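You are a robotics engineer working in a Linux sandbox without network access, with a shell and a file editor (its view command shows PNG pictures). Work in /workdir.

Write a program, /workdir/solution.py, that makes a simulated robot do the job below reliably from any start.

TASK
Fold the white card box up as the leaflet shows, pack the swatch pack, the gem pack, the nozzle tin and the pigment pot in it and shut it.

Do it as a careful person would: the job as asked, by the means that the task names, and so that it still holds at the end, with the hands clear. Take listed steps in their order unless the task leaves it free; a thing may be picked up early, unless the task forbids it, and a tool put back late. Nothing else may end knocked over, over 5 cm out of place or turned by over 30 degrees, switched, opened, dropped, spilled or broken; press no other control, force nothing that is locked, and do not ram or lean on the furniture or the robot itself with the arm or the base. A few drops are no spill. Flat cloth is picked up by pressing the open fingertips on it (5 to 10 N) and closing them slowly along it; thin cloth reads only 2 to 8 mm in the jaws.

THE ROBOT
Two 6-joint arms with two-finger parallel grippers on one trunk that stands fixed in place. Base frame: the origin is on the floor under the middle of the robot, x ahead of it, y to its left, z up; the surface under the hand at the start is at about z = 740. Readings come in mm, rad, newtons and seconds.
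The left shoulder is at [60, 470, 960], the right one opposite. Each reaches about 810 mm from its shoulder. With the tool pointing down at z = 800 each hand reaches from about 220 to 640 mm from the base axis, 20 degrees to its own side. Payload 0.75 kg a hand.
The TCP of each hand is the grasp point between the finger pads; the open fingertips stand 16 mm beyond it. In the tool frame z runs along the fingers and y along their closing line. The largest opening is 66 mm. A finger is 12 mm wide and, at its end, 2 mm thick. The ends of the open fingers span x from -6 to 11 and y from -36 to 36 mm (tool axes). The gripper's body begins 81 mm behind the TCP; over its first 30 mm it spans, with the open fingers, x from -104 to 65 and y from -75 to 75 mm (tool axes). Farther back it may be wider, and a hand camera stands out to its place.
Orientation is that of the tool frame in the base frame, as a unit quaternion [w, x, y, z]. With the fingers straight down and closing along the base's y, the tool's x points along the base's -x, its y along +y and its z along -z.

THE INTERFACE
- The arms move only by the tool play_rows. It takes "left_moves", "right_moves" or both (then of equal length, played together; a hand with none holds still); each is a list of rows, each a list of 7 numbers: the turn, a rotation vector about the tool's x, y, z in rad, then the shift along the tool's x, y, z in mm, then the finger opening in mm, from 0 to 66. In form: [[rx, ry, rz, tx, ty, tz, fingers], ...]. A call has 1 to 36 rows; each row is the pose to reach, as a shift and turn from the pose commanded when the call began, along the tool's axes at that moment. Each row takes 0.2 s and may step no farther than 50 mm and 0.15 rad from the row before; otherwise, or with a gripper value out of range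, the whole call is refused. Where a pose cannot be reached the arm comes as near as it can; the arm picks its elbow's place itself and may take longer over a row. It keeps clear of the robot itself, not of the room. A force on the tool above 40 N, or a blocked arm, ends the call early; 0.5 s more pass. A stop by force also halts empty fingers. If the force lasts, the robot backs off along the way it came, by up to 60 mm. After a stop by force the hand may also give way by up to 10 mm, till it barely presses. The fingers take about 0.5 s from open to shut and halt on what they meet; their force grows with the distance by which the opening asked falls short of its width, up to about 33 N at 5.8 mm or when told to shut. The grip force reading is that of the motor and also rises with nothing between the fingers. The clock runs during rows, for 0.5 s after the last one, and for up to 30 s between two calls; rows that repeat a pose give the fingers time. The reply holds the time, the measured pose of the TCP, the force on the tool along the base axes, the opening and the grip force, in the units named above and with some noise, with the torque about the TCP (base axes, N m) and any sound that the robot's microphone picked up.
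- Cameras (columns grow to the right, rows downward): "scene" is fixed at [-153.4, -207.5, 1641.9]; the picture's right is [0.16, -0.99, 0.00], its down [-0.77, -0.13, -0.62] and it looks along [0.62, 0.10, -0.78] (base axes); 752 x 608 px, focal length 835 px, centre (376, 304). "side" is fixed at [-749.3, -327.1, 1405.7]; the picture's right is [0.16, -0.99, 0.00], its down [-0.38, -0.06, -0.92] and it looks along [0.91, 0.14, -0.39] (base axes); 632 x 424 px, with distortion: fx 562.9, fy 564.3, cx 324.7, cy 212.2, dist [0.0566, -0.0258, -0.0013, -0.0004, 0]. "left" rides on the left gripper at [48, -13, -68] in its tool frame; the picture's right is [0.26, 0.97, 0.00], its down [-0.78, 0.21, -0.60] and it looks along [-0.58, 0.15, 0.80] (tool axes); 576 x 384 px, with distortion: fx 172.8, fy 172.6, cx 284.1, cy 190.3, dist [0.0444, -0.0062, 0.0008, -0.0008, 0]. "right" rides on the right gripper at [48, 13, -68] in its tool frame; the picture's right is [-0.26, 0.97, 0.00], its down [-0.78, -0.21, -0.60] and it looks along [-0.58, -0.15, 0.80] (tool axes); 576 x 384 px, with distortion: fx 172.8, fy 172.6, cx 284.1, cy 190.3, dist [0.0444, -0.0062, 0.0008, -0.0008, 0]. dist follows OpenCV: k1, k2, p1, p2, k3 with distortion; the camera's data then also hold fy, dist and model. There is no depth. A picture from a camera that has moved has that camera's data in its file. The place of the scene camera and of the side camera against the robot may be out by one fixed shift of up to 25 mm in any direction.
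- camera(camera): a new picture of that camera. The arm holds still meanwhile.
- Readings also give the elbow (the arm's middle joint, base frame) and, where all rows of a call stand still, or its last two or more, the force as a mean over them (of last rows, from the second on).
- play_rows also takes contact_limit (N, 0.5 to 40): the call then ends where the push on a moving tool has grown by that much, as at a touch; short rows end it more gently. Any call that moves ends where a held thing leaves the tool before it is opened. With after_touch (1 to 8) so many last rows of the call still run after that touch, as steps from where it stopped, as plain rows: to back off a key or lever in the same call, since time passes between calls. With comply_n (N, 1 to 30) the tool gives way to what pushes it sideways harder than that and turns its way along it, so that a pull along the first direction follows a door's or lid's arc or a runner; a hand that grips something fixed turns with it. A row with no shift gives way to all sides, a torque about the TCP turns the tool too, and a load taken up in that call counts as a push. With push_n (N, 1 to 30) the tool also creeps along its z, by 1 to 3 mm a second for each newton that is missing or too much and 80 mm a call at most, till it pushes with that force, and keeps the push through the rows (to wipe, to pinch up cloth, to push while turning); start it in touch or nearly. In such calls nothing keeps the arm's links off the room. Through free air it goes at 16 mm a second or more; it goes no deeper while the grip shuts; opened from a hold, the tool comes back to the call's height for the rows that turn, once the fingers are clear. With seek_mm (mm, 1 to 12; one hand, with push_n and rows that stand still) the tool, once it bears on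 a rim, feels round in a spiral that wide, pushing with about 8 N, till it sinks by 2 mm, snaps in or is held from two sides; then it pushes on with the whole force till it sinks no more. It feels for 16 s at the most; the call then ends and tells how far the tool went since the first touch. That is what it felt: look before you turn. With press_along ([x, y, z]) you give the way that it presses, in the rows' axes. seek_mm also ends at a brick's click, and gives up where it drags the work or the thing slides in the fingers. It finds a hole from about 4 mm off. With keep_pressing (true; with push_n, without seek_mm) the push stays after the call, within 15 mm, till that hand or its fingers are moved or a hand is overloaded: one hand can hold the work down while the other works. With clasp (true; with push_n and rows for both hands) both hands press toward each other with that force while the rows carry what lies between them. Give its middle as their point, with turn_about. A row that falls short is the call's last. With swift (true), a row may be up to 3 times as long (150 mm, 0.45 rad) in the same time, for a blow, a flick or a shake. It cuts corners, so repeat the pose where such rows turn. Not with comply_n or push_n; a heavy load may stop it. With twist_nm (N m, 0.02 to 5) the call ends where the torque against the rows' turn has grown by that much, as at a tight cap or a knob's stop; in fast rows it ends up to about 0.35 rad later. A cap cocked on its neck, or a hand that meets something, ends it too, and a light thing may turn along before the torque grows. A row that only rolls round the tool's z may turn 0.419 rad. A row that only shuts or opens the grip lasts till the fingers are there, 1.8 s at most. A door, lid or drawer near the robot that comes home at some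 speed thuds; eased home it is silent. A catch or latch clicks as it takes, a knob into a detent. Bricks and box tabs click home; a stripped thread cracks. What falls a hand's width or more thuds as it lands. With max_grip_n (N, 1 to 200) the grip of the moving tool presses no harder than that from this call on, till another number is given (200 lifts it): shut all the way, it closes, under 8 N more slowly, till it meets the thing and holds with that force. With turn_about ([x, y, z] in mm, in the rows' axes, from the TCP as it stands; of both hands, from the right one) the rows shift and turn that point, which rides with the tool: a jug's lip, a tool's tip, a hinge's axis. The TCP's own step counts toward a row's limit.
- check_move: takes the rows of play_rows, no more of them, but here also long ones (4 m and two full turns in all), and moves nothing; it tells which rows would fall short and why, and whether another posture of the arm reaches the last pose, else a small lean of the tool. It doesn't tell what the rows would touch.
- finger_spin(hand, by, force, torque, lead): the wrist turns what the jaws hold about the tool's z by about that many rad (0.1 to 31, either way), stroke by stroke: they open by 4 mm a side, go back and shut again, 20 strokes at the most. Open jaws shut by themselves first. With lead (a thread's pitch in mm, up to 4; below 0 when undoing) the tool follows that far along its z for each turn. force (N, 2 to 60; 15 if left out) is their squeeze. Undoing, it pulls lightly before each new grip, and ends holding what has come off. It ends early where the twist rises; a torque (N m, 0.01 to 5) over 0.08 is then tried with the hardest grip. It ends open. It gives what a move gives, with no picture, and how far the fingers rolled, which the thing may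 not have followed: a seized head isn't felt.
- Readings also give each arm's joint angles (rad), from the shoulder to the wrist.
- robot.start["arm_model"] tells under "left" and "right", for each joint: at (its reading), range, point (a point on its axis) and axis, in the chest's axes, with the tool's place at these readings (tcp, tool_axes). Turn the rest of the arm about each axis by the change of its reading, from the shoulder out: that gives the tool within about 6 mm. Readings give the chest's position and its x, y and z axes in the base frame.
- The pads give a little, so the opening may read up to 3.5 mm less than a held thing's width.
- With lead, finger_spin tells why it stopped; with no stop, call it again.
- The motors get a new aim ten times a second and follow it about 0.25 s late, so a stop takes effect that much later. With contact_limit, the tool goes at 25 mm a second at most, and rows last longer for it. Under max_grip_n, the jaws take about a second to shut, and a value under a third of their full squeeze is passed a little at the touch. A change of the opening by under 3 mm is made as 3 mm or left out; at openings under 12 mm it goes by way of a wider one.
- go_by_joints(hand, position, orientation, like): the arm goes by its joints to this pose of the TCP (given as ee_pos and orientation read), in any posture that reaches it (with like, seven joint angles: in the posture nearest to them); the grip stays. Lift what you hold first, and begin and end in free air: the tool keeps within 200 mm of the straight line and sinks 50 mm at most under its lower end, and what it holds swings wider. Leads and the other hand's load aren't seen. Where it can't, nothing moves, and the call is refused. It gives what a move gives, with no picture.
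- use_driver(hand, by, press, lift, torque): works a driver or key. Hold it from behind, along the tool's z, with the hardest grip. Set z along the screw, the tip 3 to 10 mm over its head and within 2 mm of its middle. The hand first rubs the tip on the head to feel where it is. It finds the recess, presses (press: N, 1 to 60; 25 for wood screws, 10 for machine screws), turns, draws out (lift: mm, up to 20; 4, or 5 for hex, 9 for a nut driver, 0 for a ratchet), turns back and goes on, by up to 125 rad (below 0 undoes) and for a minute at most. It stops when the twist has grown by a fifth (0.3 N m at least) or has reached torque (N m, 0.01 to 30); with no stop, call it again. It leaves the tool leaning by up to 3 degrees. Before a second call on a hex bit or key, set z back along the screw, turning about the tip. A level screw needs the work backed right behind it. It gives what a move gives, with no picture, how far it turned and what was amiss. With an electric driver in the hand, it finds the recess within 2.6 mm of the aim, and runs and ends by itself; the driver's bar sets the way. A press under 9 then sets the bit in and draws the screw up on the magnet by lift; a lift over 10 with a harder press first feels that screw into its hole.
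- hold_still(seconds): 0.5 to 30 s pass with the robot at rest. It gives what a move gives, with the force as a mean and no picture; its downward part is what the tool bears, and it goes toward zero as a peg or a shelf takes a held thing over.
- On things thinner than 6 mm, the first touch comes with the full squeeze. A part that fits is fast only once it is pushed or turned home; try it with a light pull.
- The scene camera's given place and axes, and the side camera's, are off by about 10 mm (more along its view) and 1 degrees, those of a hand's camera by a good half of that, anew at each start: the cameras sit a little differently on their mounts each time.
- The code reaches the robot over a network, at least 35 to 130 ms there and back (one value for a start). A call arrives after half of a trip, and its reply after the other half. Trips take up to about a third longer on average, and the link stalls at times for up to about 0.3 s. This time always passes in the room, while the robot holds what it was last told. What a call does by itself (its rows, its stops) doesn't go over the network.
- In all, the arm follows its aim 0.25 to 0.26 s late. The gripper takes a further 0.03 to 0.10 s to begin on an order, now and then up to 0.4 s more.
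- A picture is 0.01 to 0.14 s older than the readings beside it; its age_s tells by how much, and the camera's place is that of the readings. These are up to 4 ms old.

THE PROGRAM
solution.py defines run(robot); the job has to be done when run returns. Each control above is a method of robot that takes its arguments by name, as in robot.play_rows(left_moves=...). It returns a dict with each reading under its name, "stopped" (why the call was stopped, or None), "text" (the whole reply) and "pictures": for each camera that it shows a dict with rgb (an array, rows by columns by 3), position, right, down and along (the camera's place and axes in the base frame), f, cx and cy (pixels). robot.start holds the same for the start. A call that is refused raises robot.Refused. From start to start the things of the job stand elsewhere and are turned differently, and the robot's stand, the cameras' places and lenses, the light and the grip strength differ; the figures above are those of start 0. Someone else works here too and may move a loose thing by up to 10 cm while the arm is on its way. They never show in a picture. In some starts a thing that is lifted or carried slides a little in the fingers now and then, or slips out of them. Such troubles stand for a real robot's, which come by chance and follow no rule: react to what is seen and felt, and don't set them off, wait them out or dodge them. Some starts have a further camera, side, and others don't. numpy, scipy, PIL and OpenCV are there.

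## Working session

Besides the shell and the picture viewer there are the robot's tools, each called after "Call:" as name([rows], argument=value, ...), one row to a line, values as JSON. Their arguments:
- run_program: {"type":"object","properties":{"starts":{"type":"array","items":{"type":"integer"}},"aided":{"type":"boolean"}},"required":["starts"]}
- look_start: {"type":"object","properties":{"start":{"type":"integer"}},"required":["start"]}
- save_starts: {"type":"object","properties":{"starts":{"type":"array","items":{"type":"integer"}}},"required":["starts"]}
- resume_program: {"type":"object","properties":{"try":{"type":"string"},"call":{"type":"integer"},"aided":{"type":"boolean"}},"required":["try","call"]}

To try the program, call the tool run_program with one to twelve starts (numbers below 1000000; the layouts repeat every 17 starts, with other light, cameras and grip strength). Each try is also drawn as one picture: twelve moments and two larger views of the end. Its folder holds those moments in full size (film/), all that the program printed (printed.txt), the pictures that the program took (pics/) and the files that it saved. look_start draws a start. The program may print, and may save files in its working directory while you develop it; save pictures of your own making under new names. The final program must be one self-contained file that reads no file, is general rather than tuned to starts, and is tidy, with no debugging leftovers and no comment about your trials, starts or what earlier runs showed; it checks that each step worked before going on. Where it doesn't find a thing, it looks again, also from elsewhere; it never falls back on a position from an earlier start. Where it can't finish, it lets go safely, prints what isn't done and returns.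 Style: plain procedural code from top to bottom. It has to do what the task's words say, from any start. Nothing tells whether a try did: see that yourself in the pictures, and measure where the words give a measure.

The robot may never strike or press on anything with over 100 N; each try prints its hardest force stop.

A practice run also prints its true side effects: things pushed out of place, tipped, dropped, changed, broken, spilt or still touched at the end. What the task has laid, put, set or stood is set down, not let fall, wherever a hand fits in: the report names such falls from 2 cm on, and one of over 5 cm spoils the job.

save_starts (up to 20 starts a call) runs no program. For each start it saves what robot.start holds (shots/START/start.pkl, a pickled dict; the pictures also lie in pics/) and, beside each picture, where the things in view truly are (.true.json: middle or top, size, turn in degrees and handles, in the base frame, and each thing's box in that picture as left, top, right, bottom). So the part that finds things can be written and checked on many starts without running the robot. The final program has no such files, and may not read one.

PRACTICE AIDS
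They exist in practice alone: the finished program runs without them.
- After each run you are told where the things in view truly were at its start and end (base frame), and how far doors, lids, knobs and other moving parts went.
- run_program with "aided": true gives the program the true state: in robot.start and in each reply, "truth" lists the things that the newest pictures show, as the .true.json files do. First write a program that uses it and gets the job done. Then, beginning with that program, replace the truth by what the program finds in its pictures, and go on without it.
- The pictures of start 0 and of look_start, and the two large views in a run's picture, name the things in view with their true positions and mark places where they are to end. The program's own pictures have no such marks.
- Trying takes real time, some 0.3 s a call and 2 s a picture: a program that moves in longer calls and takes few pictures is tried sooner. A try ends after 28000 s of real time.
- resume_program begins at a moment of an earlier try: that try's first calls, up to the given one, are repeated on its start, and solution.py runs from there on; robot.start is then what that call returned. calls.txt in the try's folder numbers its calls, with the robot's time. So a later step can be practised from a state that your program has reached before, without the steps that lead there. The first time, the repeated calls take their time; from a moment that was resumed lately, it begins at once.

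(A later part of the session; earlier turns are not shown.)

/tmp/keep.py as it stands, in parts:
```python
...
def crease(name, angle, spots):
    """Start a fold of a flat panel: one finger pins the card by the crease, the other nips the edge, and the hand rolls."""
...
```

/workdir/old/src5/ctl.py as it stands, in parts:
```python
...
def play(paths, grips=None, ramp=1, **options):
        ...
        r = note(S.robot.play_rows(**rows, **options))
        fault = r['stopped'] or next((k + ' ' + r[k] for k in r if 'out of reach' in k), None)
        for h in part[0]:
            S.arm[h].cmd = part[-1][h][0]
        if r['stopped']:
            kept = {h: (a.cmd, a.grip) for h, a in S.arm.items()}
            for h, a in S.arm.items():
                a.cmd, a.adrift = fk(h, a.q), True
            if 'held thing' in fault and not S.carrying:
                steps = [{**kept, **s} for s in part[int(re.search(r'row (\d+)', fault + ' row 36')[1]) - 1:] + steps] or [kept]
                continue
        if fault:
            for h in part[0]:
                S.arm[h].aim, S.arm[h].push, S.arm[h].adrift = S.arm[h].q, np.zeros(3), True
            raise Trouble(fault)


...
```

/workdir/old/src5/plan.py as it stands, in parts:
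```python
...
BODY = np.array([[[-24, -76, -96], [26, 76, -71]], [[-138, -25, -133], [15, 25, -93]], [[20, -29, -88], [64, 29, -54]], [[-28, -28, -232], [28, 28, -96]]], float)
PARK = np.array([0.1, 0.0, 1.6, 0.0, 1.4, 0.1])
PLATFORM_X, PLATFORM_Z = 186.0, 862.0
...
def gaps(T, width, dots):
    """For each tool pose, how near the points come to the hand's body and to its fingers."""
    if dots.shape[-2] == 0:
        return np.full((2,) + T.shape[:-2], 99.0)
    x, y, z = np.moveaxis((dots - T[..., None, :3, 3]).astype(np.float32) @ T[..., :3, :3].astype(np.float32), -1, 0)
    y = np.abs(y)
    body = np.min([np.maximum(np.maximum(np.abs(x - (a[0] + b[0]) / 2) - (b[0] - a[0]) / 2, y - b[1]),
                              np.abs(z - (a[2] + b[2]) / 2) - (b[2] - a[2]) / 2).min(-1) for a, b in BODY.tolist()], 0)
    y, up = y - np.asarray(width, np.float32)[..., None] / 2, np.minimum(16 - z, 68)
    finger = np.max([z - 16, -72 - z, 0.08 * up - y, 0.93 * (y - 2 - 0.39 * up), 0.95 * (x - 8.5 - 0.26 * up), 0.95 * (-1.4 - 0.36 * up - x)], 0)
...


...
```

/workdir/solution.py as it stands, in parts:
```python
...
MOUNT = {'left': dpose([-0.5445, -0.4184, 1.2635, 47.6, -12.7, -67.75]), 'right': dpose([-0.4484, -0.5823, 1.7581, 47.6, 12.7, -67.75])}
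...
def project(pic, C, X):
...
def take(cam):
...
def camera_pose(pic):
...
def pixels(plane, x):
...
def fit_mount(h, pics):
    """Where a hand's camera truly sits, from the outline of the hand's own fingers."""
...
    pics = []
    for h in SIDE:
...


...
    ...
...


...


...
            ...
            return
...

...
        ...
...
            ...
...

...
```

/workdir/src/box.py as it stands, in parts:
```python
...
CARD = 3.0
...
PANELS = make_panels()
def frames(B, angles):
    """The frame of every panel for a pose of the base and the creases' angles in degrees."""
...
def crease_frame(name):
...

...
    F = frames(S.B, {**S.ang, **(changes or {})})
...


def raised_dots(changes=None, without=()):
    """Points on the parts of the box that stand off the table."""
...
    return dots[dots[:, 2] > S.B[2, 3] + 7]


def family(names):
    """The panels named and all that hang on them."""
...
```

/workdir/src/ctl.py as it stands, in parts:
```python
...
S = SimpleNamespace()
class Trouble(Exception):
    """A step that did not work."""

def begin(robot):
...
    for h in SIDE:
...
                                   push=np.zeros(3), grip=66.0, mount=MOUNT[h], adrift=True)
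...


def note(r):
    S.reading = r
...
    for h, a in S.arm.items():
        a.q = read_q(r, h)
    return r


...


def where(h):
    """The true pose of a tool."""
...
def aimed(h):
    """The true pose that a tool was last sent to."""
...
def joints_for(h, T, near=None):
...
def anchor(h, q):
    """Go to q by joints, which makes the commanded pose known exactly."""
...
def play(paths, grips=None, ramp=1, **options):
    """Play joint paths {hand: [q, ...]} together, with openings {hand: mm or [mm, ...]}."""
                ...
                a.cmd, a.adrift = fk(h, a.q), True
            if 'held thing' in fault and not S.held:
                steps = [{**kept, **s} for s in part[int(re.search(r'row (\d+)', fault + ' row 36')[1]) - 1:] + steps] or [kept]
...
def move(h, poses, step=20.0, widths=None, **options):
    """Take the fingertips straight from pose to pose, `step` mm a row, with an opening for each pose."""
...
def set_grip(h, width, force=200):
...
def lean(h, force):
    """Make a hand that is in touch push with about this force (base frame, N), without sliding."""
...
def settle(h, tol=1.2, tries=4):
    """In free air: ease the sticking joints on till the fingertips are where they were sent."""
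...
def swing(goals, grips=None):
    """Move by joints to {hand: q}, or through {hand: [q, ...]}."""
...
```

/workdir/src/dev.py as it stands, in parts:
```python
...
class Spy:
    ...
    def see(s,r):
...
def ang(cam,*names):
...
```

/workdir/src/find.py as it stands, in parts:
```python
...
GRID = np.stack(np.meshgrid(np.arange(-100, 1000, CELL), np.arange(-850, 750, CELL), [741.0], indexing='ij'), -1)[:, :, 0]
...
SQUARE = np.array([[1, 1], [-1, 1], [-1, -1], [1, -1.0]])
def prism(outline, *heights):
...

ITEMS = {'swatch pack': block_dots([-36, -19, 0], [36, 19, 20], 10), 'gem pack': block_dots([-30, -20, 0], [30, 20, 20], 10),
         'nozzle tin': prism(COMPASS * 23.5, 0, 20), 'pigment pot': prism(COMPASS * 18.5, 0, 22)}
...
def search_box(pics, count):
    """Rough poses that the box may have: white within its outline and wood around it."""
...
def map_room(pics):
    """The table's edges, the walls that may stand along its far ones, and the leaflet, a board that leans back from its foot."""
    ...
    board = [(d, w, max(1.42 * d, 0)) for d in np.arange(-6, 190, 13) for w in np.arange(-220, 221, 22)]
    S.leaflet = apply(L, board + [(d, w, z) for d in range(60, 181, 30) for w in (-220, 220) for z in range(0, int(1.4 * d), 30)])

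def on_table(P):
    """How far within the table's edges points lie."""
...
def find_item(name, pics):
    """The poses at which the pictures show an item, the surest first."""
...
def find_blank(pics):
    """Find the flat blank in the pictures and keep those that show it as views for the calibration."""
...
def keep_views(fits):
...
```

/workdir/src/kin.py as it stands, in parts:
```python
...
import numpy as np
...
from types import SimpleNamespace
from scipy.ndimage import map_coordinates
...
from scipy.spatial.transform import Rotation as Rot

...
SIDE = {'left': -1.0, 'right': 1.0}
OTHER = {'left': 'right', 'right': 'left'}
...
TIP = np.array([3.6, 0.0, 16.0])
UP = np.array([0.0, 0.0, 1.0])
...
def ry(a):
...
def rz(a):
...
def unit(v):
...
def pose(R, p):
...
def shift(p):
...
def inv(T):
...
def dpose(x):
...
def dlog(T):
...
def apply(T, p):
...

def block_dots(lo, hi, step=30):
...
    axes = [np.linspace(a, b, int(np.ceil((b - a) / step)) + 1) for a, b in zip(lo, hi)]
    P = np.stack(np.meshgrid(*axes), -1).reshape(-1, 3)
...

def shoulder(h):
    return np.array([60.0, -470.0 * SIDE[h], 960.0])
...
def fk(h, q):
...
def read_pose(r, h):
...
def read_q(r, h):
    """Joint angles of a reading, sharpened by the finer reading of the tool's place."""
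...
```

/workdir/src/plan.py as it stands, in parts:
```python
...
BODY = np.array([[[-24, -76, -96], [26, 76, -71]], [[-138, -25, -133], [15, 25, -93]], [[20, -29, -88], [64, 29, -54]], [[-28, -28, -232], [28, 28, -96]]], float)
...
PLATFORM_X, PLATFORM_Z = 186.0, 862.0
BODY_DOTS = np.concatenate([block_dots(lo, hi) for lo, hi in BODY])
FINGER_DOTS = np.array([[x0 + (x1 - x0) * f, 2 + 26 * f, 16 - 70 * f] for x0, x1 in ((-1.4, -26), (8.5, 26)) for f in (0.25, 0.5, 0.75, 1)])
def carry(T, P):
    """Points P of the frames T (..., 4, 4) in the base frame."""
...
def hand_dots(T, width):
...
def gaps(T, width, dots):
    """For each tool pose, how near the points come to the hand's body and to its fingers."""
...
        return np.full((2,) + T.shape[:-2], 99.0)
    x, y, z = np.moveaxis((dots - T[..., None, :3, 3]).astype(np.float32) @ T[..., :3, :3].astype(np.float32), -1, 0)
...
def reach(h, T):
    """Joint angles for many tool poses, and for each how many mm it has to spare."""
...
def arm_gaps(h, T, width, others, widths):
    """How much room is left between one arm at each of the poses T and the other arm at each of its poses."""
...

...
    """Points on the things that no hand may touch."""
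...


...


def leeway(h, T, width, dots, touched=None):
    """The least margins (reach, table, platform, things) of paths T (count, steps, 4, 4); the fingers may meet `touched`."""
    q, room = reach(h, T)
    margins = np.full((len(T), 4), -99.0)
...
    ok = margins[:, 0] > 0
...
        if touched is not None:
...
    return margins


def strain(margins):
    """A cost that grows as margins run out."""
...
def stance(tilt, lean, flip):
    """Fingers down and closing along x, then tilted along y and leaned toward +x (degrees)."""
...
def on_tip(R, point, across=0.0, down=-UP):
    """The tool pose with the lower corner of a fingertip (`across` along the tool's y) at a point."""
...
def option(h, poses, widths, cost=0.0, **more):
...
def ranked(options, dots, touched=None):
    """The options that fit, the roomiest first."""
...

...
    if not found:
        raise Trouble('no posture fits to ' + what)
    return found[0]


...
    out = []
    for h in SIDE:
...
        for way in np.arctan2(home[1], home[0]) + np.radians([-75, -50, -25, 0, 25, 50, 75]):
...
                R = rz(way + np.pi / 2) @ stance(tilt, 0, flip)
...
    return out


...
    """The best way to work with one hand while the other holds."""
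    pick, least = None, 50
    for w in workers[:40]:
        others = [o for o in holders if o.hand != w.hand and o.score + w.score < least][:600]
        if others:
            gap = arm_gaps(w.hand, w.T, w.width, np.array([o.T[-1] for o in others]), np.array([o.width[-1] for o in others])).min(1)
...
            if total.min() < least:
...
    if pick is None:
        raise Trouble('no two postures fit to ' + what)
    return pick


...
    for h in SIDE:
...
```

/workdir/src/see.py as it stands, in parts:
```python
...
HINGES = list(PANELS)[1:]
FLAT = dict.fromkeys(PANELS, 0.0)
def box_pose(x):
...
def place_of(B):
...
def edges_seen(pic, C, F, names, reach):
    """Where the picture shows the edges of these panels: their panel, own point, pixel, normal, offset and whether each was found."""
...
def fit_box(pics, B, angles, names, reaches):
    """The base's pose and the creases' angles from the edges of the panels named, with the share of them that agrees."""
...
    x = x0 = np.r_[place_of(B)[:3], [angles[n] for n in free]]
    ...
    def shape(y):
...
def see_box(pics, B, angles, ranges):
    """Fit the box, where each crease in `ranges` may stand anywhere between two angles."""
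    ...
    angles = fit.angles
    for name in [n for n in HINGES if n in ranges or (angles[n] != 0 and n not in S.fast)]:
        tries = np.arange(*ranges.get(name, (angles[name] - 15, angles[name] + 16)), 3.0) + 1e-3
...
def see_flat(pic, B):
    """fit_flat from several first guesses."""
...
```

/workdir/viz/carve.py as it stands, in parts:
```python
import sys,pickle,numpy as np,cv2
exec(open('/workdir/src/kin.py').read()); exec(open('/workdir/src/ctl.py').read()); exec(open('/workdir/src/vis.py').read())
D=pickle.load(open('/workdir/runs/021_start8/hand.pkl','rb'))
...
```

```bash
cd /workdir && cat src/exp5.py src/exp6.py | cut -c1-200; grep -n "crease(" old/src5/exp*.py | cut -c1-200; cut -c1-170 runs/051_start8/printed.txt | tail -26
```

```text
def body():
    park=np.array([-0.3,0.0,1.6,0,1.4,0.1]); anchor('left',park)
    h='right'; anchor(h,ik(h,hand_pose([400,-100,950],-UP,np.array([-1.,0,0]))))
    def chk(Ts,hh='right'):
        r=S.robot.check_move(**{hh+'_moves':[dlog(inv(S.arm[hh].cmd)@T).tolist()+[S.arm[hh].grip] for T in Ts]}); return r['text']
    for xh in ([-1,0,0],[0,-1,0],[1,-.1,0],[0,1,0]):
        for z in (650,700,743,790,820,850,880):
            A=hand_pose([400,-100,z],-UP,np.array(xh,float),np.zeros(3)); Bq=hand_pose([100,-100,z],-UP,np.array(xh,float),np.zeros(3))
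            print(xh,z,chk([hand_pose([400,-100,930],-UP,np.array(xh,float),np.zeros(3)),A,Bq])[27:])
    for z in (760,820,860):
        for y in (-300,0,100): print(z,y,chk([hand_pose([400,y,z],-UP,np.array([-1.,0,0]),np.zeros(3)),hand_pose([100,y,z],-UP,np.array([-1.,0,0]),np.zeros(3))])[27:])
    for xl in ([-1,0,0],[0,1,0],[0,-1,0]):
        anchor('right',ik(h,hand_pose([380,-250,900],-UP,np.array([-1.,0,0]))))
        anchor('left',ik('left',hand_pose([380,50,850],-UP,np.array(xl,float),np.zeros(3))))
        for xh in ([-1,0,0],[0,-1,0],[0,1,0]):
            print('L',xl,S.reading['left_ee_pos'],'R',xh,chk([hand_pose([380,-250,850],-UP,np.array(xh,float),np.zeros(3)),hand_pose([380,50,850],-UP,np.array(xh,float),np.zeros(3))])[27:])
def run(robot): harness(robot,body)
def body():
    calib()
    h='left'; A=[-.7,-.35,-1]; X=[0,1,0]
    swing({h:joints_for(h,bp([45,-25,80],A,X))},{h:0})
    move(h,bp([45,-25,13],A,X),10); settle(h)
    move(h,bp([45,-25,2],A,X),3); lean(h,[0,0,-6]); tell(h)
    mark('held')
    h='right'; t=np.radians(20); A=[.3,-np.sin(t),-np.cos(t)]; X=[-1,0,0]
    swing({h:joints_for(h,bp([-30,150,70],A,X))},{h:0})
    move(h,bp([-30,150,10],A,X),10); settle(h); tell(h)
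    move(h,bp([-30,150,-1],A,X),3); tell(h)
    mark('down')
    for v in (144,140,137,134):
        move(h,bp([-30,v,-1],A,X),2); tell(h,v)
    peek('pushed',('right','scene'))
    for a in (10,20,35,50,70,90):
        r=47; move(h,bp([-30,86.5+r*np.cos(np.radians(a)),r*np.sin(np.radians(a))],A,X),3); tell(h,a); peek(a,('right',))
    peek('up',('scene','side'))
    mark('up')
def run(robot): harness(robot,body)
old/src5/exp7.py:5:    crease('inner wall',40,(-15,0,15)); observe()
old/src5/exp7.py:7:        crease(side,44,(-45,-20,0,20,45)); observe()
== mark raised call 581 t 992.2
  pair shut the lid right (45, 1) [78.2 26.7 99.   3.4] hold [74.  -0.  56.5] [-0.6  0.  -0.8] 0.0 [53.  67.3 99.  48.7] gap 95
  pair tuck the flap left (0, 1) [61.6 57.4 99.  57.4] hold [-34.8   0.   89. ] [ 0.8 -0.  -0.6] 0.0 0 gap 14
  over bw=90.5 lid=48.3 W-=86.8 flap=61.8 box 412 23 742 -175 r -38,-2,90 miss -3.5,-2.4,1.3 F -6,3,2 w0
   l 73,1,56 miss -1.4,1.2,0.6 F 2,2,23 w0
== mark pushed call 592 t 1020.8
  taken bw=90.4 lid=53.1 W-=87.0 flap=79.7 box 411 33 741 -175 r -33,-1,92 miss 1.8,-0.6,2.7 F -2,2,1 w0
   l 53,0,121 miss 0.2,0.3,1.8 F -6,-5,0 w50
  backed bw=90.4 lid=53.1 W-=87.0 flap=78.6 box 411 33 741 -175 r -81,1,45 miss 0.7,1.0,1.6 F -3,4,2 w50
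   l 53,0,121 miss 0.8,0.1,2.0 F -4,-3,-0 w50
== mark backed call 600 t 1034.5
  4 bw=90.4 lid=59.1 W-=87.2 flap=113.4 box 411 25 741 -175 r -78,2,45 miss 3.4,1.7,1.6 F -3,1,2 w50
   l 43,2,104 miss -2.3,1.8,3.4 F 0,-1,3 w36
  5 bw=90.4 lid=67.1 W-=87.4 flap=115.2 box 411 25 741 -175 r -78,2,44 miss 3.5,1.6,1.5 F -3,2,1 w50
   l 47,1,87 miss -3.2,1.1,5.3 F -1,-1,3 w36
  6 bw=90.4 lid=72.9 W-=87.5 flap=116.4 box 411 25 741 -175 r -78,1,44 miss 3.6,1.5,1.4 F -3,2,1 w50
   l 50,1,78 miss -3.1,1.2,5.2 F 6,3,3 w30
  8 bw=86.4 lid=79.7 W-=87.6 flap=93.4 box 411 28 741 -175 r -79,0,45 miss 2.4,0.2,1.6 F -0,3,2 w50
   l 55,-0,82 miss -1.9,-0.1,2.7 F 5,3,2 w24
  10 bw=87.7 lid=93.1 W-=88.0 flap=86.6 box 414 19 741 -175 r -87,-6,43 miss -4.9,-5.6,-0.2 F -6,-1,1 w50
   l 56,-4,53 miss 6.1,-3.6,-1.2 F 6,-0,3 w5
  pressed bw=87.6 lid=95.0 W-=88.1 flap=84.7 box 414 19 742 -175 r -86,-5,43 miss -4.6,-5.1,-0.3 F -5,-1,0 w50
   l 57,-3,49 miss 6.6,-2.5,-5.4 F 5,-1,8 w4
  off bw=87.8 lid=94.8 W-=88.1 flap=84.9 box 415 14 742 -174 r -99,2,69 miss -0.9,1.7,1.4 F 2,-4,-3 w50
   l 49,1,145 miss -1.3,0.7,-0.1 F 0,-0,-2 w4
[637]  t=1068: [ 415.   14. -264.] S+=89 B+=89 B-=89 fw=89 top=85 in=93 bw=87 lid=94 W+=89 W-=88 flap=84
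```

```bash
cd /workdir && python3 - <<'E'
s=open('src/plan.py').read()
s=s.replace("PARK = np.array([0.1, 0.0, 1.6, 0.0, 1.4, 0.1])","PARK = np.array([0.35, -0.35, 1.85, 0.0, 1.55, 0.35])")
# block_dots is needed earlier, for the items
a=s.index("def block_dots"); b=s.index("BODY_DOTS =")
blk=s[a:b]; s=s[:a].rstrip()+"\n"+s[b:]
k=open('src/kin.py').read()
if 'def block_dots' not in k:
    k=k.replace("def shoulder(h):",blk.replace("step=30):\n",'step=30):\n    """Points along the edges of a block."""\n')+"def shoulder(h):"); open('src/kin.py','w').write(k)
a=s.index("def room_dots"); b=s.index("def strain")
s=s[:a]+'''def room_dots(without=None):
    """Points on the things that no hand may touch."""
    return np.concatenate([S.leaflet] + [apply(T, ITEMS[name]) for name, T in S.items.items() if name != without])


def fixed_gap(P):
    """How far sets of points keep from the robot's platform and from the walls."""
    walls = -(P @ S.walls[:, :3].T + S.walls[:, 3]).max(-1, initial=-99)
    return np.minimum(np.maximum(P[..., 0] - PLATFORM_X, P[..., 2] - PLATFORM_Z), walls).min(-1)


def leeway(h, T, width, dots, touched=None):
    """The least margins (reach, table, platform, things) of paths T (count, steps, 4, 4); the fingers may meet `touched`."""
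    q, room = reach(h, T)
    margins = np.full((len(T), 4), -99.0)
    margins[:, 0] = room.min(1) - S.slack - 500 * (np.abs(np.diff(q, axis=1, prepend=q[:, :1])).max((1, 2)) > 2)
    ok = margins[:, 0] > 0
    if ok.any():
        P = hand_dots(T[ok], width[ok])
        margins[ok, 1] = P[..., :len(BODY_DOTS), 2].min((1, 2)) - S.B[2, 3] - 7
        margins[ok, 2] = fixed_gap(P).min(1) - S.slack
    ok = margins[:, :3].min(1) > 0
    margins[ok, 3] = 99
    for k in range(T.shape[1]):
        body, finger = gaps(T[ok, k], width[ok, k], dots[k] if isinstance(dots, list) else dots)
        margins[ok, 3] = np.min([margins[ok, 3], body - 4, 2 * finger], 0)
        if touched is not None:
            margins[ok, 3] = np.minimum(margins[ok, 3], gaps(T[ok, k], width[ok, k], touched[k])[0] - 2)
        ok &= margins[:, 3] > 0
    return margins


'''+s[b:]
s=s.replace("    if dots.shape[-2] == 0:\n","    if dots.size == 0 or T.size == 0:\n")
a=s.index("def best(options"); 
s=s[:a]+'''def best(options, dots, what):
    found = ranked(options, dots)
    if not found:
        raise Trouble('no posture fits to ' + what)
    return found[0]


def holds(spots, widths, near=None):
    """Ways to press the fingertips down on spots of the box (its own frame)."""
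    out = []
    for h in SIDE:
        home = apply(inv(S.B), shoulder(h))
        for way in np.arctan2(home[1], home[0]) + np.radians([-75, -50, -25, 0, 25, 50, 75]):
            for tilt, flip in product((8, 18, 28, 38), (1, -1)):
                R = rz(way + np.pi / 2) @ stance(tilt, 0, flip)
                for T in [S.B @ on_tip(R, spot) for spot in spots]:
                    cost = tilt / 150 + (0 if near is None else np.linalg.norm((T[:3, 3] - near)[:2]) / 250)
                    out += [option(h, [shift(70 * UP) @ T, T], width, cost + 0.25 * k) for k, width in enumerate(widths)]
    return out


def best_pair(workers, holders, what, shy=0.0):
    """The best way to work with one hand while the other holds."""
    pick, least = None, 50
    for w in workers[:40]:
        others = [o for o in holders if o.hand != w.hand and o.score + w.score < least][:600]
        if others:
            gap = arm_gaps(w.hand, w.T, w.width, np.array([o.T[-1] for o in others]), np.array([o.width[-1] for o in others])).min(1)
            total = w.score + np.array([o.score for o in others]) + 1.5 * strain(gap[:, None]) + shy * np.exp(-gap / 20)
            if total.min() < least:
                pick, least = (w, others[total.argmin()]), total.min()
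    if pick is None:
        raise Trouble('no two postures fit to ' + what)
    return pick


def viewpoints(dots, tilts=(12, 25, 40)):
    """Tool poses from which a hand's camera sees these points past its fingers, the best first."""
    target, options = dots.mean(0), []
    for h in SIDE:
        home, lens = np.arctan2(*(shoulder(h) - target)[1::-1]), S.lens[h]
        for (way, tilt), roll in product([(0, 0)] + list(product((-70, -25, 25, 70), tilts)), range(0, 360, 30)):
            R = rz(home + np.radians(way + 90)) @ stance(tilt, 0, 1) @ rz(np.radians(roll))
            for far in (220, 280, 350, 440):
                T = pose(R, target - R @ (MOUNT[h][:3, 3] + far * unit([-0.15, 0, 1])))
                seen = np.nan_to_num(pixels(lens['open'], project(lens, T @ S.arm[h].mount, dots))).mean()
                options.append(option(h, [T], 66, 2.5 * (1 - seen) + far / 300 + tilt / 100))
    found = [o for o in ranked(options, np.concatenate([raised_dots(), room_dots()])) if min(o.margins[3] - 20, *o.margins[1:3]) > 20]
    for o in found:
        o.q, o.eye = reach(o.hand, o.T[0])[0], apply(o.T[0], MOUNT[o.hand][:3, 3])
    return found


def travel(h, T, width=None):
    """Swing a hand through free air to a pose or to joint angles, by the lowest way that clears everything."""
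    a, other = S.arm[h], OTHER[h]
    if a.adrift:
        anchor(h, a.aim)
    goal = reach(h, T)[0] if T.ndim == 2 else T
    width = a.grip if width is None else width
    dots = np.concatenate([raised_dots(), room_dots(S.held)])

    def over(q, rise):
        T = fk(h, q + a.off)
        inward = unit((shoulder(h) - T[:3, 3]) * [1, 1, 0])
        return next((q for q, room in (reach(h, shift(rise * UP + d * inward) @ T) for d in (0, 20, 40, 70, 100)) if room > 0), PARK)
    ways = [[goal]] + [[over(a.aim, z), over(goal, z), goal] for z in (25, 60, 120)] + [[over(a.aim, 110), PARK, over(goal, 110), goal]]
    scores = []
    for way in ways:
        stops = [a.aim] + way
        path = np.array([fk(h, p + (q - p) * f + a.off) for p, q in zip(stops, stops[1:]) for f in np.linspace(0, 1, 3 + int(12 * np.abs(q - p).max()))])
        P, widths = hand_dots(path, width), np.full(len(path), width)
        room = [gaps(path, widths, dots).min(0), P[..., 2].min(1) - S.B[2, 3] - 25, fixed_gap(P) + 10,
                arm_gaps(h, path, widths, aimed(other)[None], np.array([S.arm[other].grip]))[0] + 10]
        if S.held:
            room.append(cKDTree(dots).query(carry(path @ S.in_hand, ITEMS[S.held]))[0].min(1))
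        scores.append(sum(min(gap.min() - min(gap[0], gap[-1], 22) + 4, 0) for gap in room))
        if scores[-1] == 0:
            break
    swing({h: ways[int(np.argmax(scores))]}, {h: width})


def park(h):
    if np.abs(S.arm[h].aim - PARK).max() > 0.01:
        travel(h, PARK)
'''
open('src/plan.py','w').write(s)

k=open('src/kin.py').read()
k=k.replace("from types import SimpleNamespace\n","from itertools import product\nfrom types import SimpleNamespace\n").replace("from scipy.spatial.transform","from scipy.spatial import cKDTree\nfrom scipy.spatial.transform")
open('src/kin.py','w').write(k)

c=open('src/ctl.py').read()
a=c.index("def begin"); b=c.index("def where")
c=c[:a]+'''def begin(robot):
    """Set up what is known: the arms' state, and nothing yet of the room."""
    S.robot, S.reading, S.clicks, S.arm = robot, robot.start, 0, {}
    for h in SIDE:
        q = read_q(robot.start, h)
        S.arm[h] = SimpleNamespace(q=q, aim=q, cmd=read_pose(robot.start, h), way=np.zeros(6), bias=np.zeros(6), off=np.zeros(6),
                                   push=np.zeros(3), grip=66.0, mount=MOUNT[h], adrift=True)
    S.B, S.ang, S.fast, S.trusted = shift(740 * UP), dict(FLAT), set(), False
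    S.items, S.packed, S.held = {}, set(), None
    S.leaflet, S.walls, S.slack = np.zeros((0, 3)), np.zeros((0, 4)), 0.0


def note(r):
    S.reading = r
    S.clicks += str(r.get('heard')).count('click')
    for h, a in S.arm.items():
        a.q = read_q(r, h)
    return r


def wait(seconds):
    note(S.robot.hold_still(seconds=seconds))


'''+c[b:]
c=c.replace("not S.carrying","not S.held")
open('src/ctl.py','w').write(c)

f=open('src/find.py').read()
f=f.replace("'swatch pack': prism(SQUARE * [36, 19], 0, 20), 'gem pack': prism(SQUARE * [30, 20], 0, 20),","'swatch pack': block_dots([-36, -19, 0], [36, 19, 20], 10), 'gem pack': block_dots([-30, -20, 0], [30, 20, 20], 10),")
f=f.replace("S.around['leaflet'] =","S.leaflet =")
open('src/find.py','w').write(f)
t=open('src/see.py').read()
t=t.replace("free = [n for n in HINGES if angles[n] != 0]","free = [n for n in HINGES if angles[n] != 0 and n not in S.fast]").replace("if n in ranges or angles[n] != 0]:","if n in ranges or (angles[n] != 0 and n not in S.fast)]:")
open('src/see.py','w').write(t)
b=open('src/box.py').read()
b=b.replace('''def raised_dots(changes=None, without=()):
    """Points on the parts of the box that stand off the table."""
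    F = frames(S.B, {**S.ang, **(changes or {})})
    dots = np.concatenate([apply(F[n], p.dots) for n, p in PANELS.items() if n not in without])
    return''','''def box_dots(names=PANELS, changes=None):
    F = frames(S.B, {**S.ang, **(changes or {})})
    return np.concatenate([apply(F[n], PANELS[n].dots) for n in names])


def raised_dots(changes=None, without=()):
    """Points on the parts of the box that stand off the table."""
    dots = box_dots([n for n in PANELS if n not in without], changes)
    return''')
open('src/box.py','w').write(b)
E
cat > src/look.py <<'E'

# ---------------------------------------------------------------- looking

OVERVIEW = np.array([[0.8, -0.2, 1.75, 0, 1.85, 0.8], [0.8, -0.05, 1.6, 0, 1.5, 0.8], [0.65, 0.15, 1.35, 0, 1.25, 0.55]])


def overview(aside=0.0):
    """Pictures of the whole table from high above it."""
    pics = []
    for h in SIDE:
        park(OTHER[h])
        for q in OVERVIEW:
            travel(h, q + aside * np.array([1, 0, 0, -1, 0, 4]), 66)
            pics.append(take(h))
    return pics


def sight_in(count):
    """Calibrate both arms on the flat blank, with views from postures as unlike as may be."""
    options, fits = viewpoints(box_dots()[::3], (15, 30, 45)), []
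    for h in SIDE:
        own = [o for o in options if o.hand == h][:250]
        park(OTHER[h])
        for k in range(count if own else 0):
            used = [v.q for v in S.views + fits if v.hand == h] + [PARK]
            o = max(own, key=lambda o: min(np.linalg.norm((o.q - q)[3:] * [1, 1.5, 0.7]) for q in used) - 0.8 * o.score)
            travel(h, o.q, (66, 30)[k % 2])
            S.pics.append(take(h))
            fits.append(see_flat(S.pics[-1], S.B))
        S.mounts[h] = fit_mount(h, [p for p in S.pics if p['cam'] == h])
    if (keep_views(fits) < 2.5).sum() < 0.75 * (len(S.views) + sum(f not in S.views for f in fits)):
        raise Trouble('the views of the flat box do not agree')


def survey(aside):
    """Find the blank, the table, the leaflet and the items, and calibrate the arms."""
    S.pics = overview(aside)
    S.lens, S.mounts = {}, {}
    for h in SIDE:
        own = [p for p in S.pics if p['cam'] == h]
        S.mounts[h] = fit_mount(h, own)
        S.arm[h].mount = MOUNT[h] @ dpose(S.mounts[h][0])
        fingers = np.max([p['open'] for p in own], 0) * (np.arange(len(own[0]['open'])) < own[0]['cy'] + 25)[:, None]
        S.lens[h] = {**own[0], 'open': cv2.erode(fingers, np.ones((15, 15)), borderValue=0)}
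    find_blank(S.pics)
    map_room(S.pics)
    sight_in(3)
    map_room(S.pics)
    note_items(S.pics, ITEMS)


def note_items(pics, names):
    """Take over the places of those of the items named that the pictures show beside the box."""
    box = cKDTree(box_dots()[:, :2])
    for name in names:
        S.items.update({name: T for T in [T for T in find_item(name, pics) if box.query(T[:2, 3])[0] > 14][:1]})


def seek_item(name):
    for aside in (0.0, 0.15, -0.15):
        found = find_item(name, overview(aside))
        if found:
            S.items[name] = found[0]
            return
    raise Trouble('the %s is not to be seen' % name)


def sure(fit, ranges):
    return fit.share > 0.6 and max(fit.sd[:2]) < 1.5 and all(sum(fit.agree[n] for n in family([name])) >= 12 for name in ranges)


def look(ranges=None, tilts=(12, 25, 40), least=1):
    """See where the box stands and how far its creases are bent; those in `ranges` may stand anywhere between two angles."""
    ranges, pics = ranges or {}, []
    options = viewpoints(np.concatenate([box_dots()[::5]] + [box_dots([n]) for n in ranges]), tilts)
    for _ in range(3):
        if options:
            o = min(options, key=lambda o: o.score + 0.12 * np.abs(o.q - S.arm[o.hand].aim).sum())
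            park(OTHER[o.hand])
            travel(o.hand, o.q, 66)
            pics.append(take(o.hand))
            options = [p for p in options if np.linalg.norm(p.eye - o.eye) > 110]
            fit = see_box(pics, S.B, S.ang, ranges)
            if sure(fit, ranges) and len(pics) >= least:
                break
    if not pics or fit.share < 0.5:
        pics += overview()
        fit = max([see_box(pics, B, S.ang, ranges) for B in [S.B] + search_box(pics, 6)], key=lambda f: sum(f.agree.values()) * f.share)
        if fit.share < 0.4:
            raise Trouble('the box is not to be seen')
    moved = fit.B @ inv(S.B)
    S.items.update({name: moved @ S.items[name] for name in S.packed})
    S.B, S.ang = fit.B, fit.angles
    note_items(pics, [name for name in ITEMS if name not in S.packed])
    return pics


def check_box(h):
    """Make sure from close by that the box still stands where it was seen."""
    if not S.trusted:
        pic = take(h)
        e = edges_seen(pic, camera_pose(pic), frames(S.B, S.ang), list(PANELS), 9)
        if e.found.sum() < 0.35 * len(e.found) - 10:
            S.trusted = True
            raise Trouble('the box is not where it was')
E
cat > src/task.py <<'E'

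# ---------------------------------------------------------------- coming down on things

def arrive(o, hover=8.0):
    """Come down from the first pose of an option to just over its second, and correct the sag there."""
    move(o.hand, shift(hover * UP) @ o.T[1], 12)
    settle(o.hand)


def press(o, force):
    """Set the fingertips down on the box."""
    travel(o.hand, o.T[0], o.width[0])
    check_box(o.hand)
    arrive(o)
    move(o.hand, shift(-UP) @ o.T[1], 2.5)
    lean(o.hand, -force * UP)


def lift_off(h, rise=70.0):
    S.arm[h].push = np.zeros(3)
    move(h, shift(6 * UP) @ aimed(h), 3)
    move(h, shift((rise - 6) * UP) @ aimed(h), 16)


def let_go():
    """Stop pushing, ease the jaws and lift whichever hand is low."""
    S.held = None
    for h, a in S.arm.items():
        a.push, a.bias, a.aim = np.zeros(3), np.zeros(6), a.q
        low = S.B[2, 3] + 110 - where(h)[2, 3]
        if low > 0:
            try:
                set_grip(h, min(S.reading[h + '_grip_width'] + 10, 66))
                lift_off(h, low + 10)
            except (Trouble, S.robot.Refused) as trouble:
                print('While letting go:', trouble)


# ---------------------------------------------------------------- carrying the items

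SLOTS = {'swatch pack': (-25, 32), 'gem pack': (-31, -32), 'nozzle tin': (30, -32), 'pigment pot': (36, 32)}
ITEM_GRIP = 9


def is_round(name):
    return np.ptp(ITEMS[name][:, 0]) < np.ptp(ITEMS[name][:, 1]) + 1


def plan_carry(name, goals):
    """How to take an item across its width and set it down at one of the goals, each a pose and a cost."""
    width, at = np.ptp(ITEMS[name][:, 1]), S.items[name]
    dots, options = np.concatenate([raised_dots(), room_dots(name)]), []
    for h, yaw, tilt in product(SIDE, range(0, 360, 20 if is_round(name) else 180), (0, 10, -10, 20, -20, 30, -30, 40, -40)):
        R = rz(np.radians(yaw + 90)) @ stance(tilt, 0, 1)
        T = at @ pose(R, 12.5 * UP - R @ [TIP[0], 0, 8])
        options += [option(h, [shift(85 * UP) @ T, T], min(width + gap, 66), abs(tilt) / 60 + 6 / gap) for gap in (26, 12)]
    grasps, options = ranked(options, dots), []
    for g in [g for h in SIDE for tilt in range(5) for g in [g for g in grasps if g.hand == h and round(np.arccos(-g.T[1][2, 2]) / 0.175) == tilt][:3]]:
        for goal, cost in goals:
            T, rise = goal @ inv(at) @ g.T[1], 72 if goal[2, 3] > at[2, 3] + 1 else 40
            options.append(option(g.hand, [shift(rise * UP) @ T, T], width + 11, g.score + cost, grasp=g, goal=goal))
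    return best(options, dots, 'carry the ' + name)


def carry_item(name, goals):
    """Pick an item up, having looked at it from close by, and set it down at one of the goals."""
    width, seen = np.ptp(ITEMS[name][:, 1]), None
    for _ in range(5):
        o = plan_carry(name, goals())
        h, grasp = o.hand, o.grasp
        if seen == h and np.abs(grasp.T[0] - aimed(h))[:3].max(0) @ [30, 0, 30, 1] < 20:
            break
        park(OTHER[h])
        travel(h, grasp.T[0], 66)
        found, seen = find_item(name, [take(h)]), h
        if found:
            S.items[name] = found[0] @ pose(rz(nearest_turn(name, found[0])), [0, 0, 0])
        else:
            seek_item(name)
            seen = None
    else:
        raise Trouble('the %s keeps moving' % name)
    move(h, grasp.T[0], widths=grasp.width[0])
    arrive(grasp, 24)
    move(h, grasp.T[1], 5)
    set_grip(h, 0, ITEM_GRIP)
    if not width - 8 < S.reading[h + '_grip_width'] < width + 4:
        raise Trouble('the %s is not in the jaws' % name)
    S.held, S.in_hand = name, inv(where(h)) @ S.items[name]
    S.in_hand[1, 3] = 0
    over, down = shift(o.goal[:3, 3] - apply(o.T[1], S.in_hand[:3, 3])) @ o.T
    try:
        lift_off(h, over[2, 3] - down[2, 3])
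        travel(h, over)
        if o.goal[2, 3] > S.B[2, 3] + 1:
            check_box(h)
        arrive(option(h, [over, down], 0), 26)
        if S.reading[h + '_grip_width'] < width - 8:
            raise Trouble('the %s has slipped' % name)
        move(h, shift(-2 * UP) @ down, 4)
    except Trouble:
        if S.reading[h + '_grip_width'] > width - 8:
            put_back(h, grasp)
        raise
    S.held, S.items[name] = None, o.goal
    set_grip(h, o.width[0])
    lift_off(h, over[2, 3] - down[2, 3])


def nearest_turn(name, T):
    """The turn that brings a new sighting of an item as near to its last heading as its shape allows."""
    off = place_of(S.items[name])[2] - place_of(T)[2]
    return off if is_round(name) else np.pi * np.round(off / np.pi)


def put_back(h, grasp):
    lift_off(h, max(grasp.T[0][2, 3] - aimed(h)[2, 3], 10))
    travel(h, grasp.T[0])
    move(h, grasp.T[1], 6)


def free_places(name, keep_off, nearer=0.0):
    """Poses on the bare table for an item, clear of the points given and of all other things."""
    spots = GRID[::3, ::3].reshape(-1, 3) * [1, 1, 0] + S.B[2, 3] * UP
    others = room_dots(name)
    room = np.min([cKDTree(keep_off[:, :2]).query(spots[:, :2])[0] - 25, cKDTree(others[:, :2]).query(spots[:, :2])[0], on_table(spots) + 15,
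                   spots[:, 0] - PLATFORM_X - 30], 0) - ITEMS[name][:, 0].max() - 22
    goals = []
    for h in SIDE:
        far = np.linalg.norm((spots - shoulder(h))[:, :2], axis=1)
        cost = np.maximum(far - 520 + nearer, 0) / 70 + np.linalg.norm(spots - S.items[name][:3, 3], axis=1) / 500 + np.exp(-room / 20)
        for k in [k for k in np.argsort(cost) if room[k] > 0 and 300 < far[k] < 720][:25]:
            home = np.arctan2(*(spots[k] - shoulder(h))[1::-1])
            goals += [(box_pose([*spots[k, :2], home + a, spots[k, 2]]), cost[k]) for a in np.radians(np.arange(0, 360, 45 if is_round(name) else 90))]
    return goals


def clear_way(places, margin):
    """Set aside the items that lie where the box is to stand or to pass."""
    swept = np.concatenate([apply(box_pose(x) @ inv(S.B), box_dots()) for x in places])
    tree = cKDTree(swept[:, :2])
    for name in [n for n in ITEMS if n not in S.packed]:
        persist(lambda: tree.query(apply(S.items[name], ITEMS[name])[:, :2])[0].min() > margin,
                lambda: carry_item(name, lambda: free_places(name, swept)), None, 'the %s lies in the way' % name)


def in_box(name):
    """Whether an item lies on the floor of the box, clear of where the wings and the flap come down."""
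    P = apply(inv(S.B) @ S.items[name], ITEMS[name])
    return bool(-72 < P[:, 0].min() and P[:, 0].max() < 62 and np.abs(P[:, 1]).max() < 78)


def pack(name):
    """Put an item into its place in the box, by way of a handier place where one grip will not do."""
    def slot():
        return [(S.B @ pose(rz(np.radians(a)), [*SLOTS[name], CARD]), 0.0) for a in range(0, 360, 20 if is_round(name) else 180)]
    try:
        plan_carry(name, slot())
    except Trouble:
        carry_item(name, lambda: free_places(name, box_dots(), 100))
    carry_item(name, slot)
    pics = look()
    found = find_item(name, pics) or find_item(name, look(least=2))
    if found:
        S.items[name] = found[0]
    if in_box(name):
        S.packed.add(name)


# ---------------------------------------------------------------- sliding the box

HANDY = np.array([412.0, 10.0, np.radians(90)])
BASE_SPOTS = [(u, v, CARD) for u in (-35, -10, 15, 35) for v in (-44, -22, 0, 22, 44)]


def toward(goal):
    step = np.r_[goal[:3], S.B[2, 3]] - place_of(S.B)
    step[2] = (step[2] + np.pi) % (2 * np.pi) - np.pi
    return step


def standing_room(places):
    """For poses of the box, how far it keeps from the leaflet and the walls, and how far its base lies within the table."""
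    own, T = apply(inv(S.B), box_dots()[::2]), np.array([box_pose(x) for x in places])
    P = carry(T, own)
    walls = -(P @ S.walls[:, :3].T + S.walls[:, 3]).max((1, 2), initial=-99)
    return np.minimum(cKDTree(S.leaflet).query(P)[0].min(1), walls), on_table(carry(T, prism(SQUARE * [55, 80], 0))).min(1)


def standing_places():
    """Poses in which the box stands free between the arms, the handiest first."""
    places = np.array([[*HANDY + [x, y, np.radians(a)], S.B[2, 3]] for x, y, a in product(range(-70, 41, 10), range(-105, 61, 15), range(-36, 37, 6))])
    clear, borne = standing_room(places)
    cost = (((places[:, :3] - HANDY) / [20, 35, 0.25]) ** 2).sum(1) + 8 * np.exp(-clear / 25) + 3 * np.exp(-borne / 12)
    return [places[k] for k in np.argsort(cost) if clear[k] > 20 and borne[k] > 0]


def plan_slide(goal):
    """The hands' paths for the next leg toward a pose, and the poses on the way: one hand shifts the box, two also turn it."""
    now, step = place_of(S.B), toward(goal)
    inside = [(73, 0, 56.5)] if S.packed else [(35, 0, CARD), (0, 0, CARD), (20, 40, CARD), (20, -40, CARD)] + [(105, 0, CARD)] * (S.ang['front wall'] < 3)
    on_lid = [(u, v, CARD) for u in (-215, -170) for v in (-30, 0, 30)] * (S.ang['back wall'] < 6)
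    shares = [(1, 1), (0.5, 0.5)] * bool(abs(step[2]) > 0.04) + [(0.6, 0), (0.3, 0)] * bool(abs(step[2]) > 0.04 and np.hypot(*step[:2]) > 30)
    for along, round_ in shares + [(1, 0)] * bool(np.hypot(*step[:2]) > 6) + [(0, 0.5)] * bool(abs(step[2]) > 0.1):
        places = [now + step * [along, along, round_, 0] * f for f in np.linspace(0, 1, 6)]
        clear, borne = standing_room(places)
        if clear.min() < min(clear[0], 14) - 3 or borne.min() < min(borne[0], 0) - 25:
            continue
        moves = [box_pose(x) @ inv(S.B) for x in places]
        dots, found = [np.concatenate([apply(D, raised_dots()), S.leaflet]) for D in moves[:1] + moves], []
        for spots in [inside] + [on_lid] * bool(round_):
            options = [option(o.hand, [o.T[0]] + [D @ o.T[1] for D in moves], 0, o.cost - abs(apply(inv(S.B), o.T[1, :3, 3])[0]) / 200 * round_)
                       for o in holds(spots, [0])]
            found.append(ranked(options, dots))
        if all(found) and not round_:
            return found[0][:1], places
        pairs = [(a.score + b.score + 1.5 * strain(arm_gaps(a.hand, a.T[k:k + 1], a.width[:1], b.T[k:k + 1], b.width[:1])[0] - 15), a, b)
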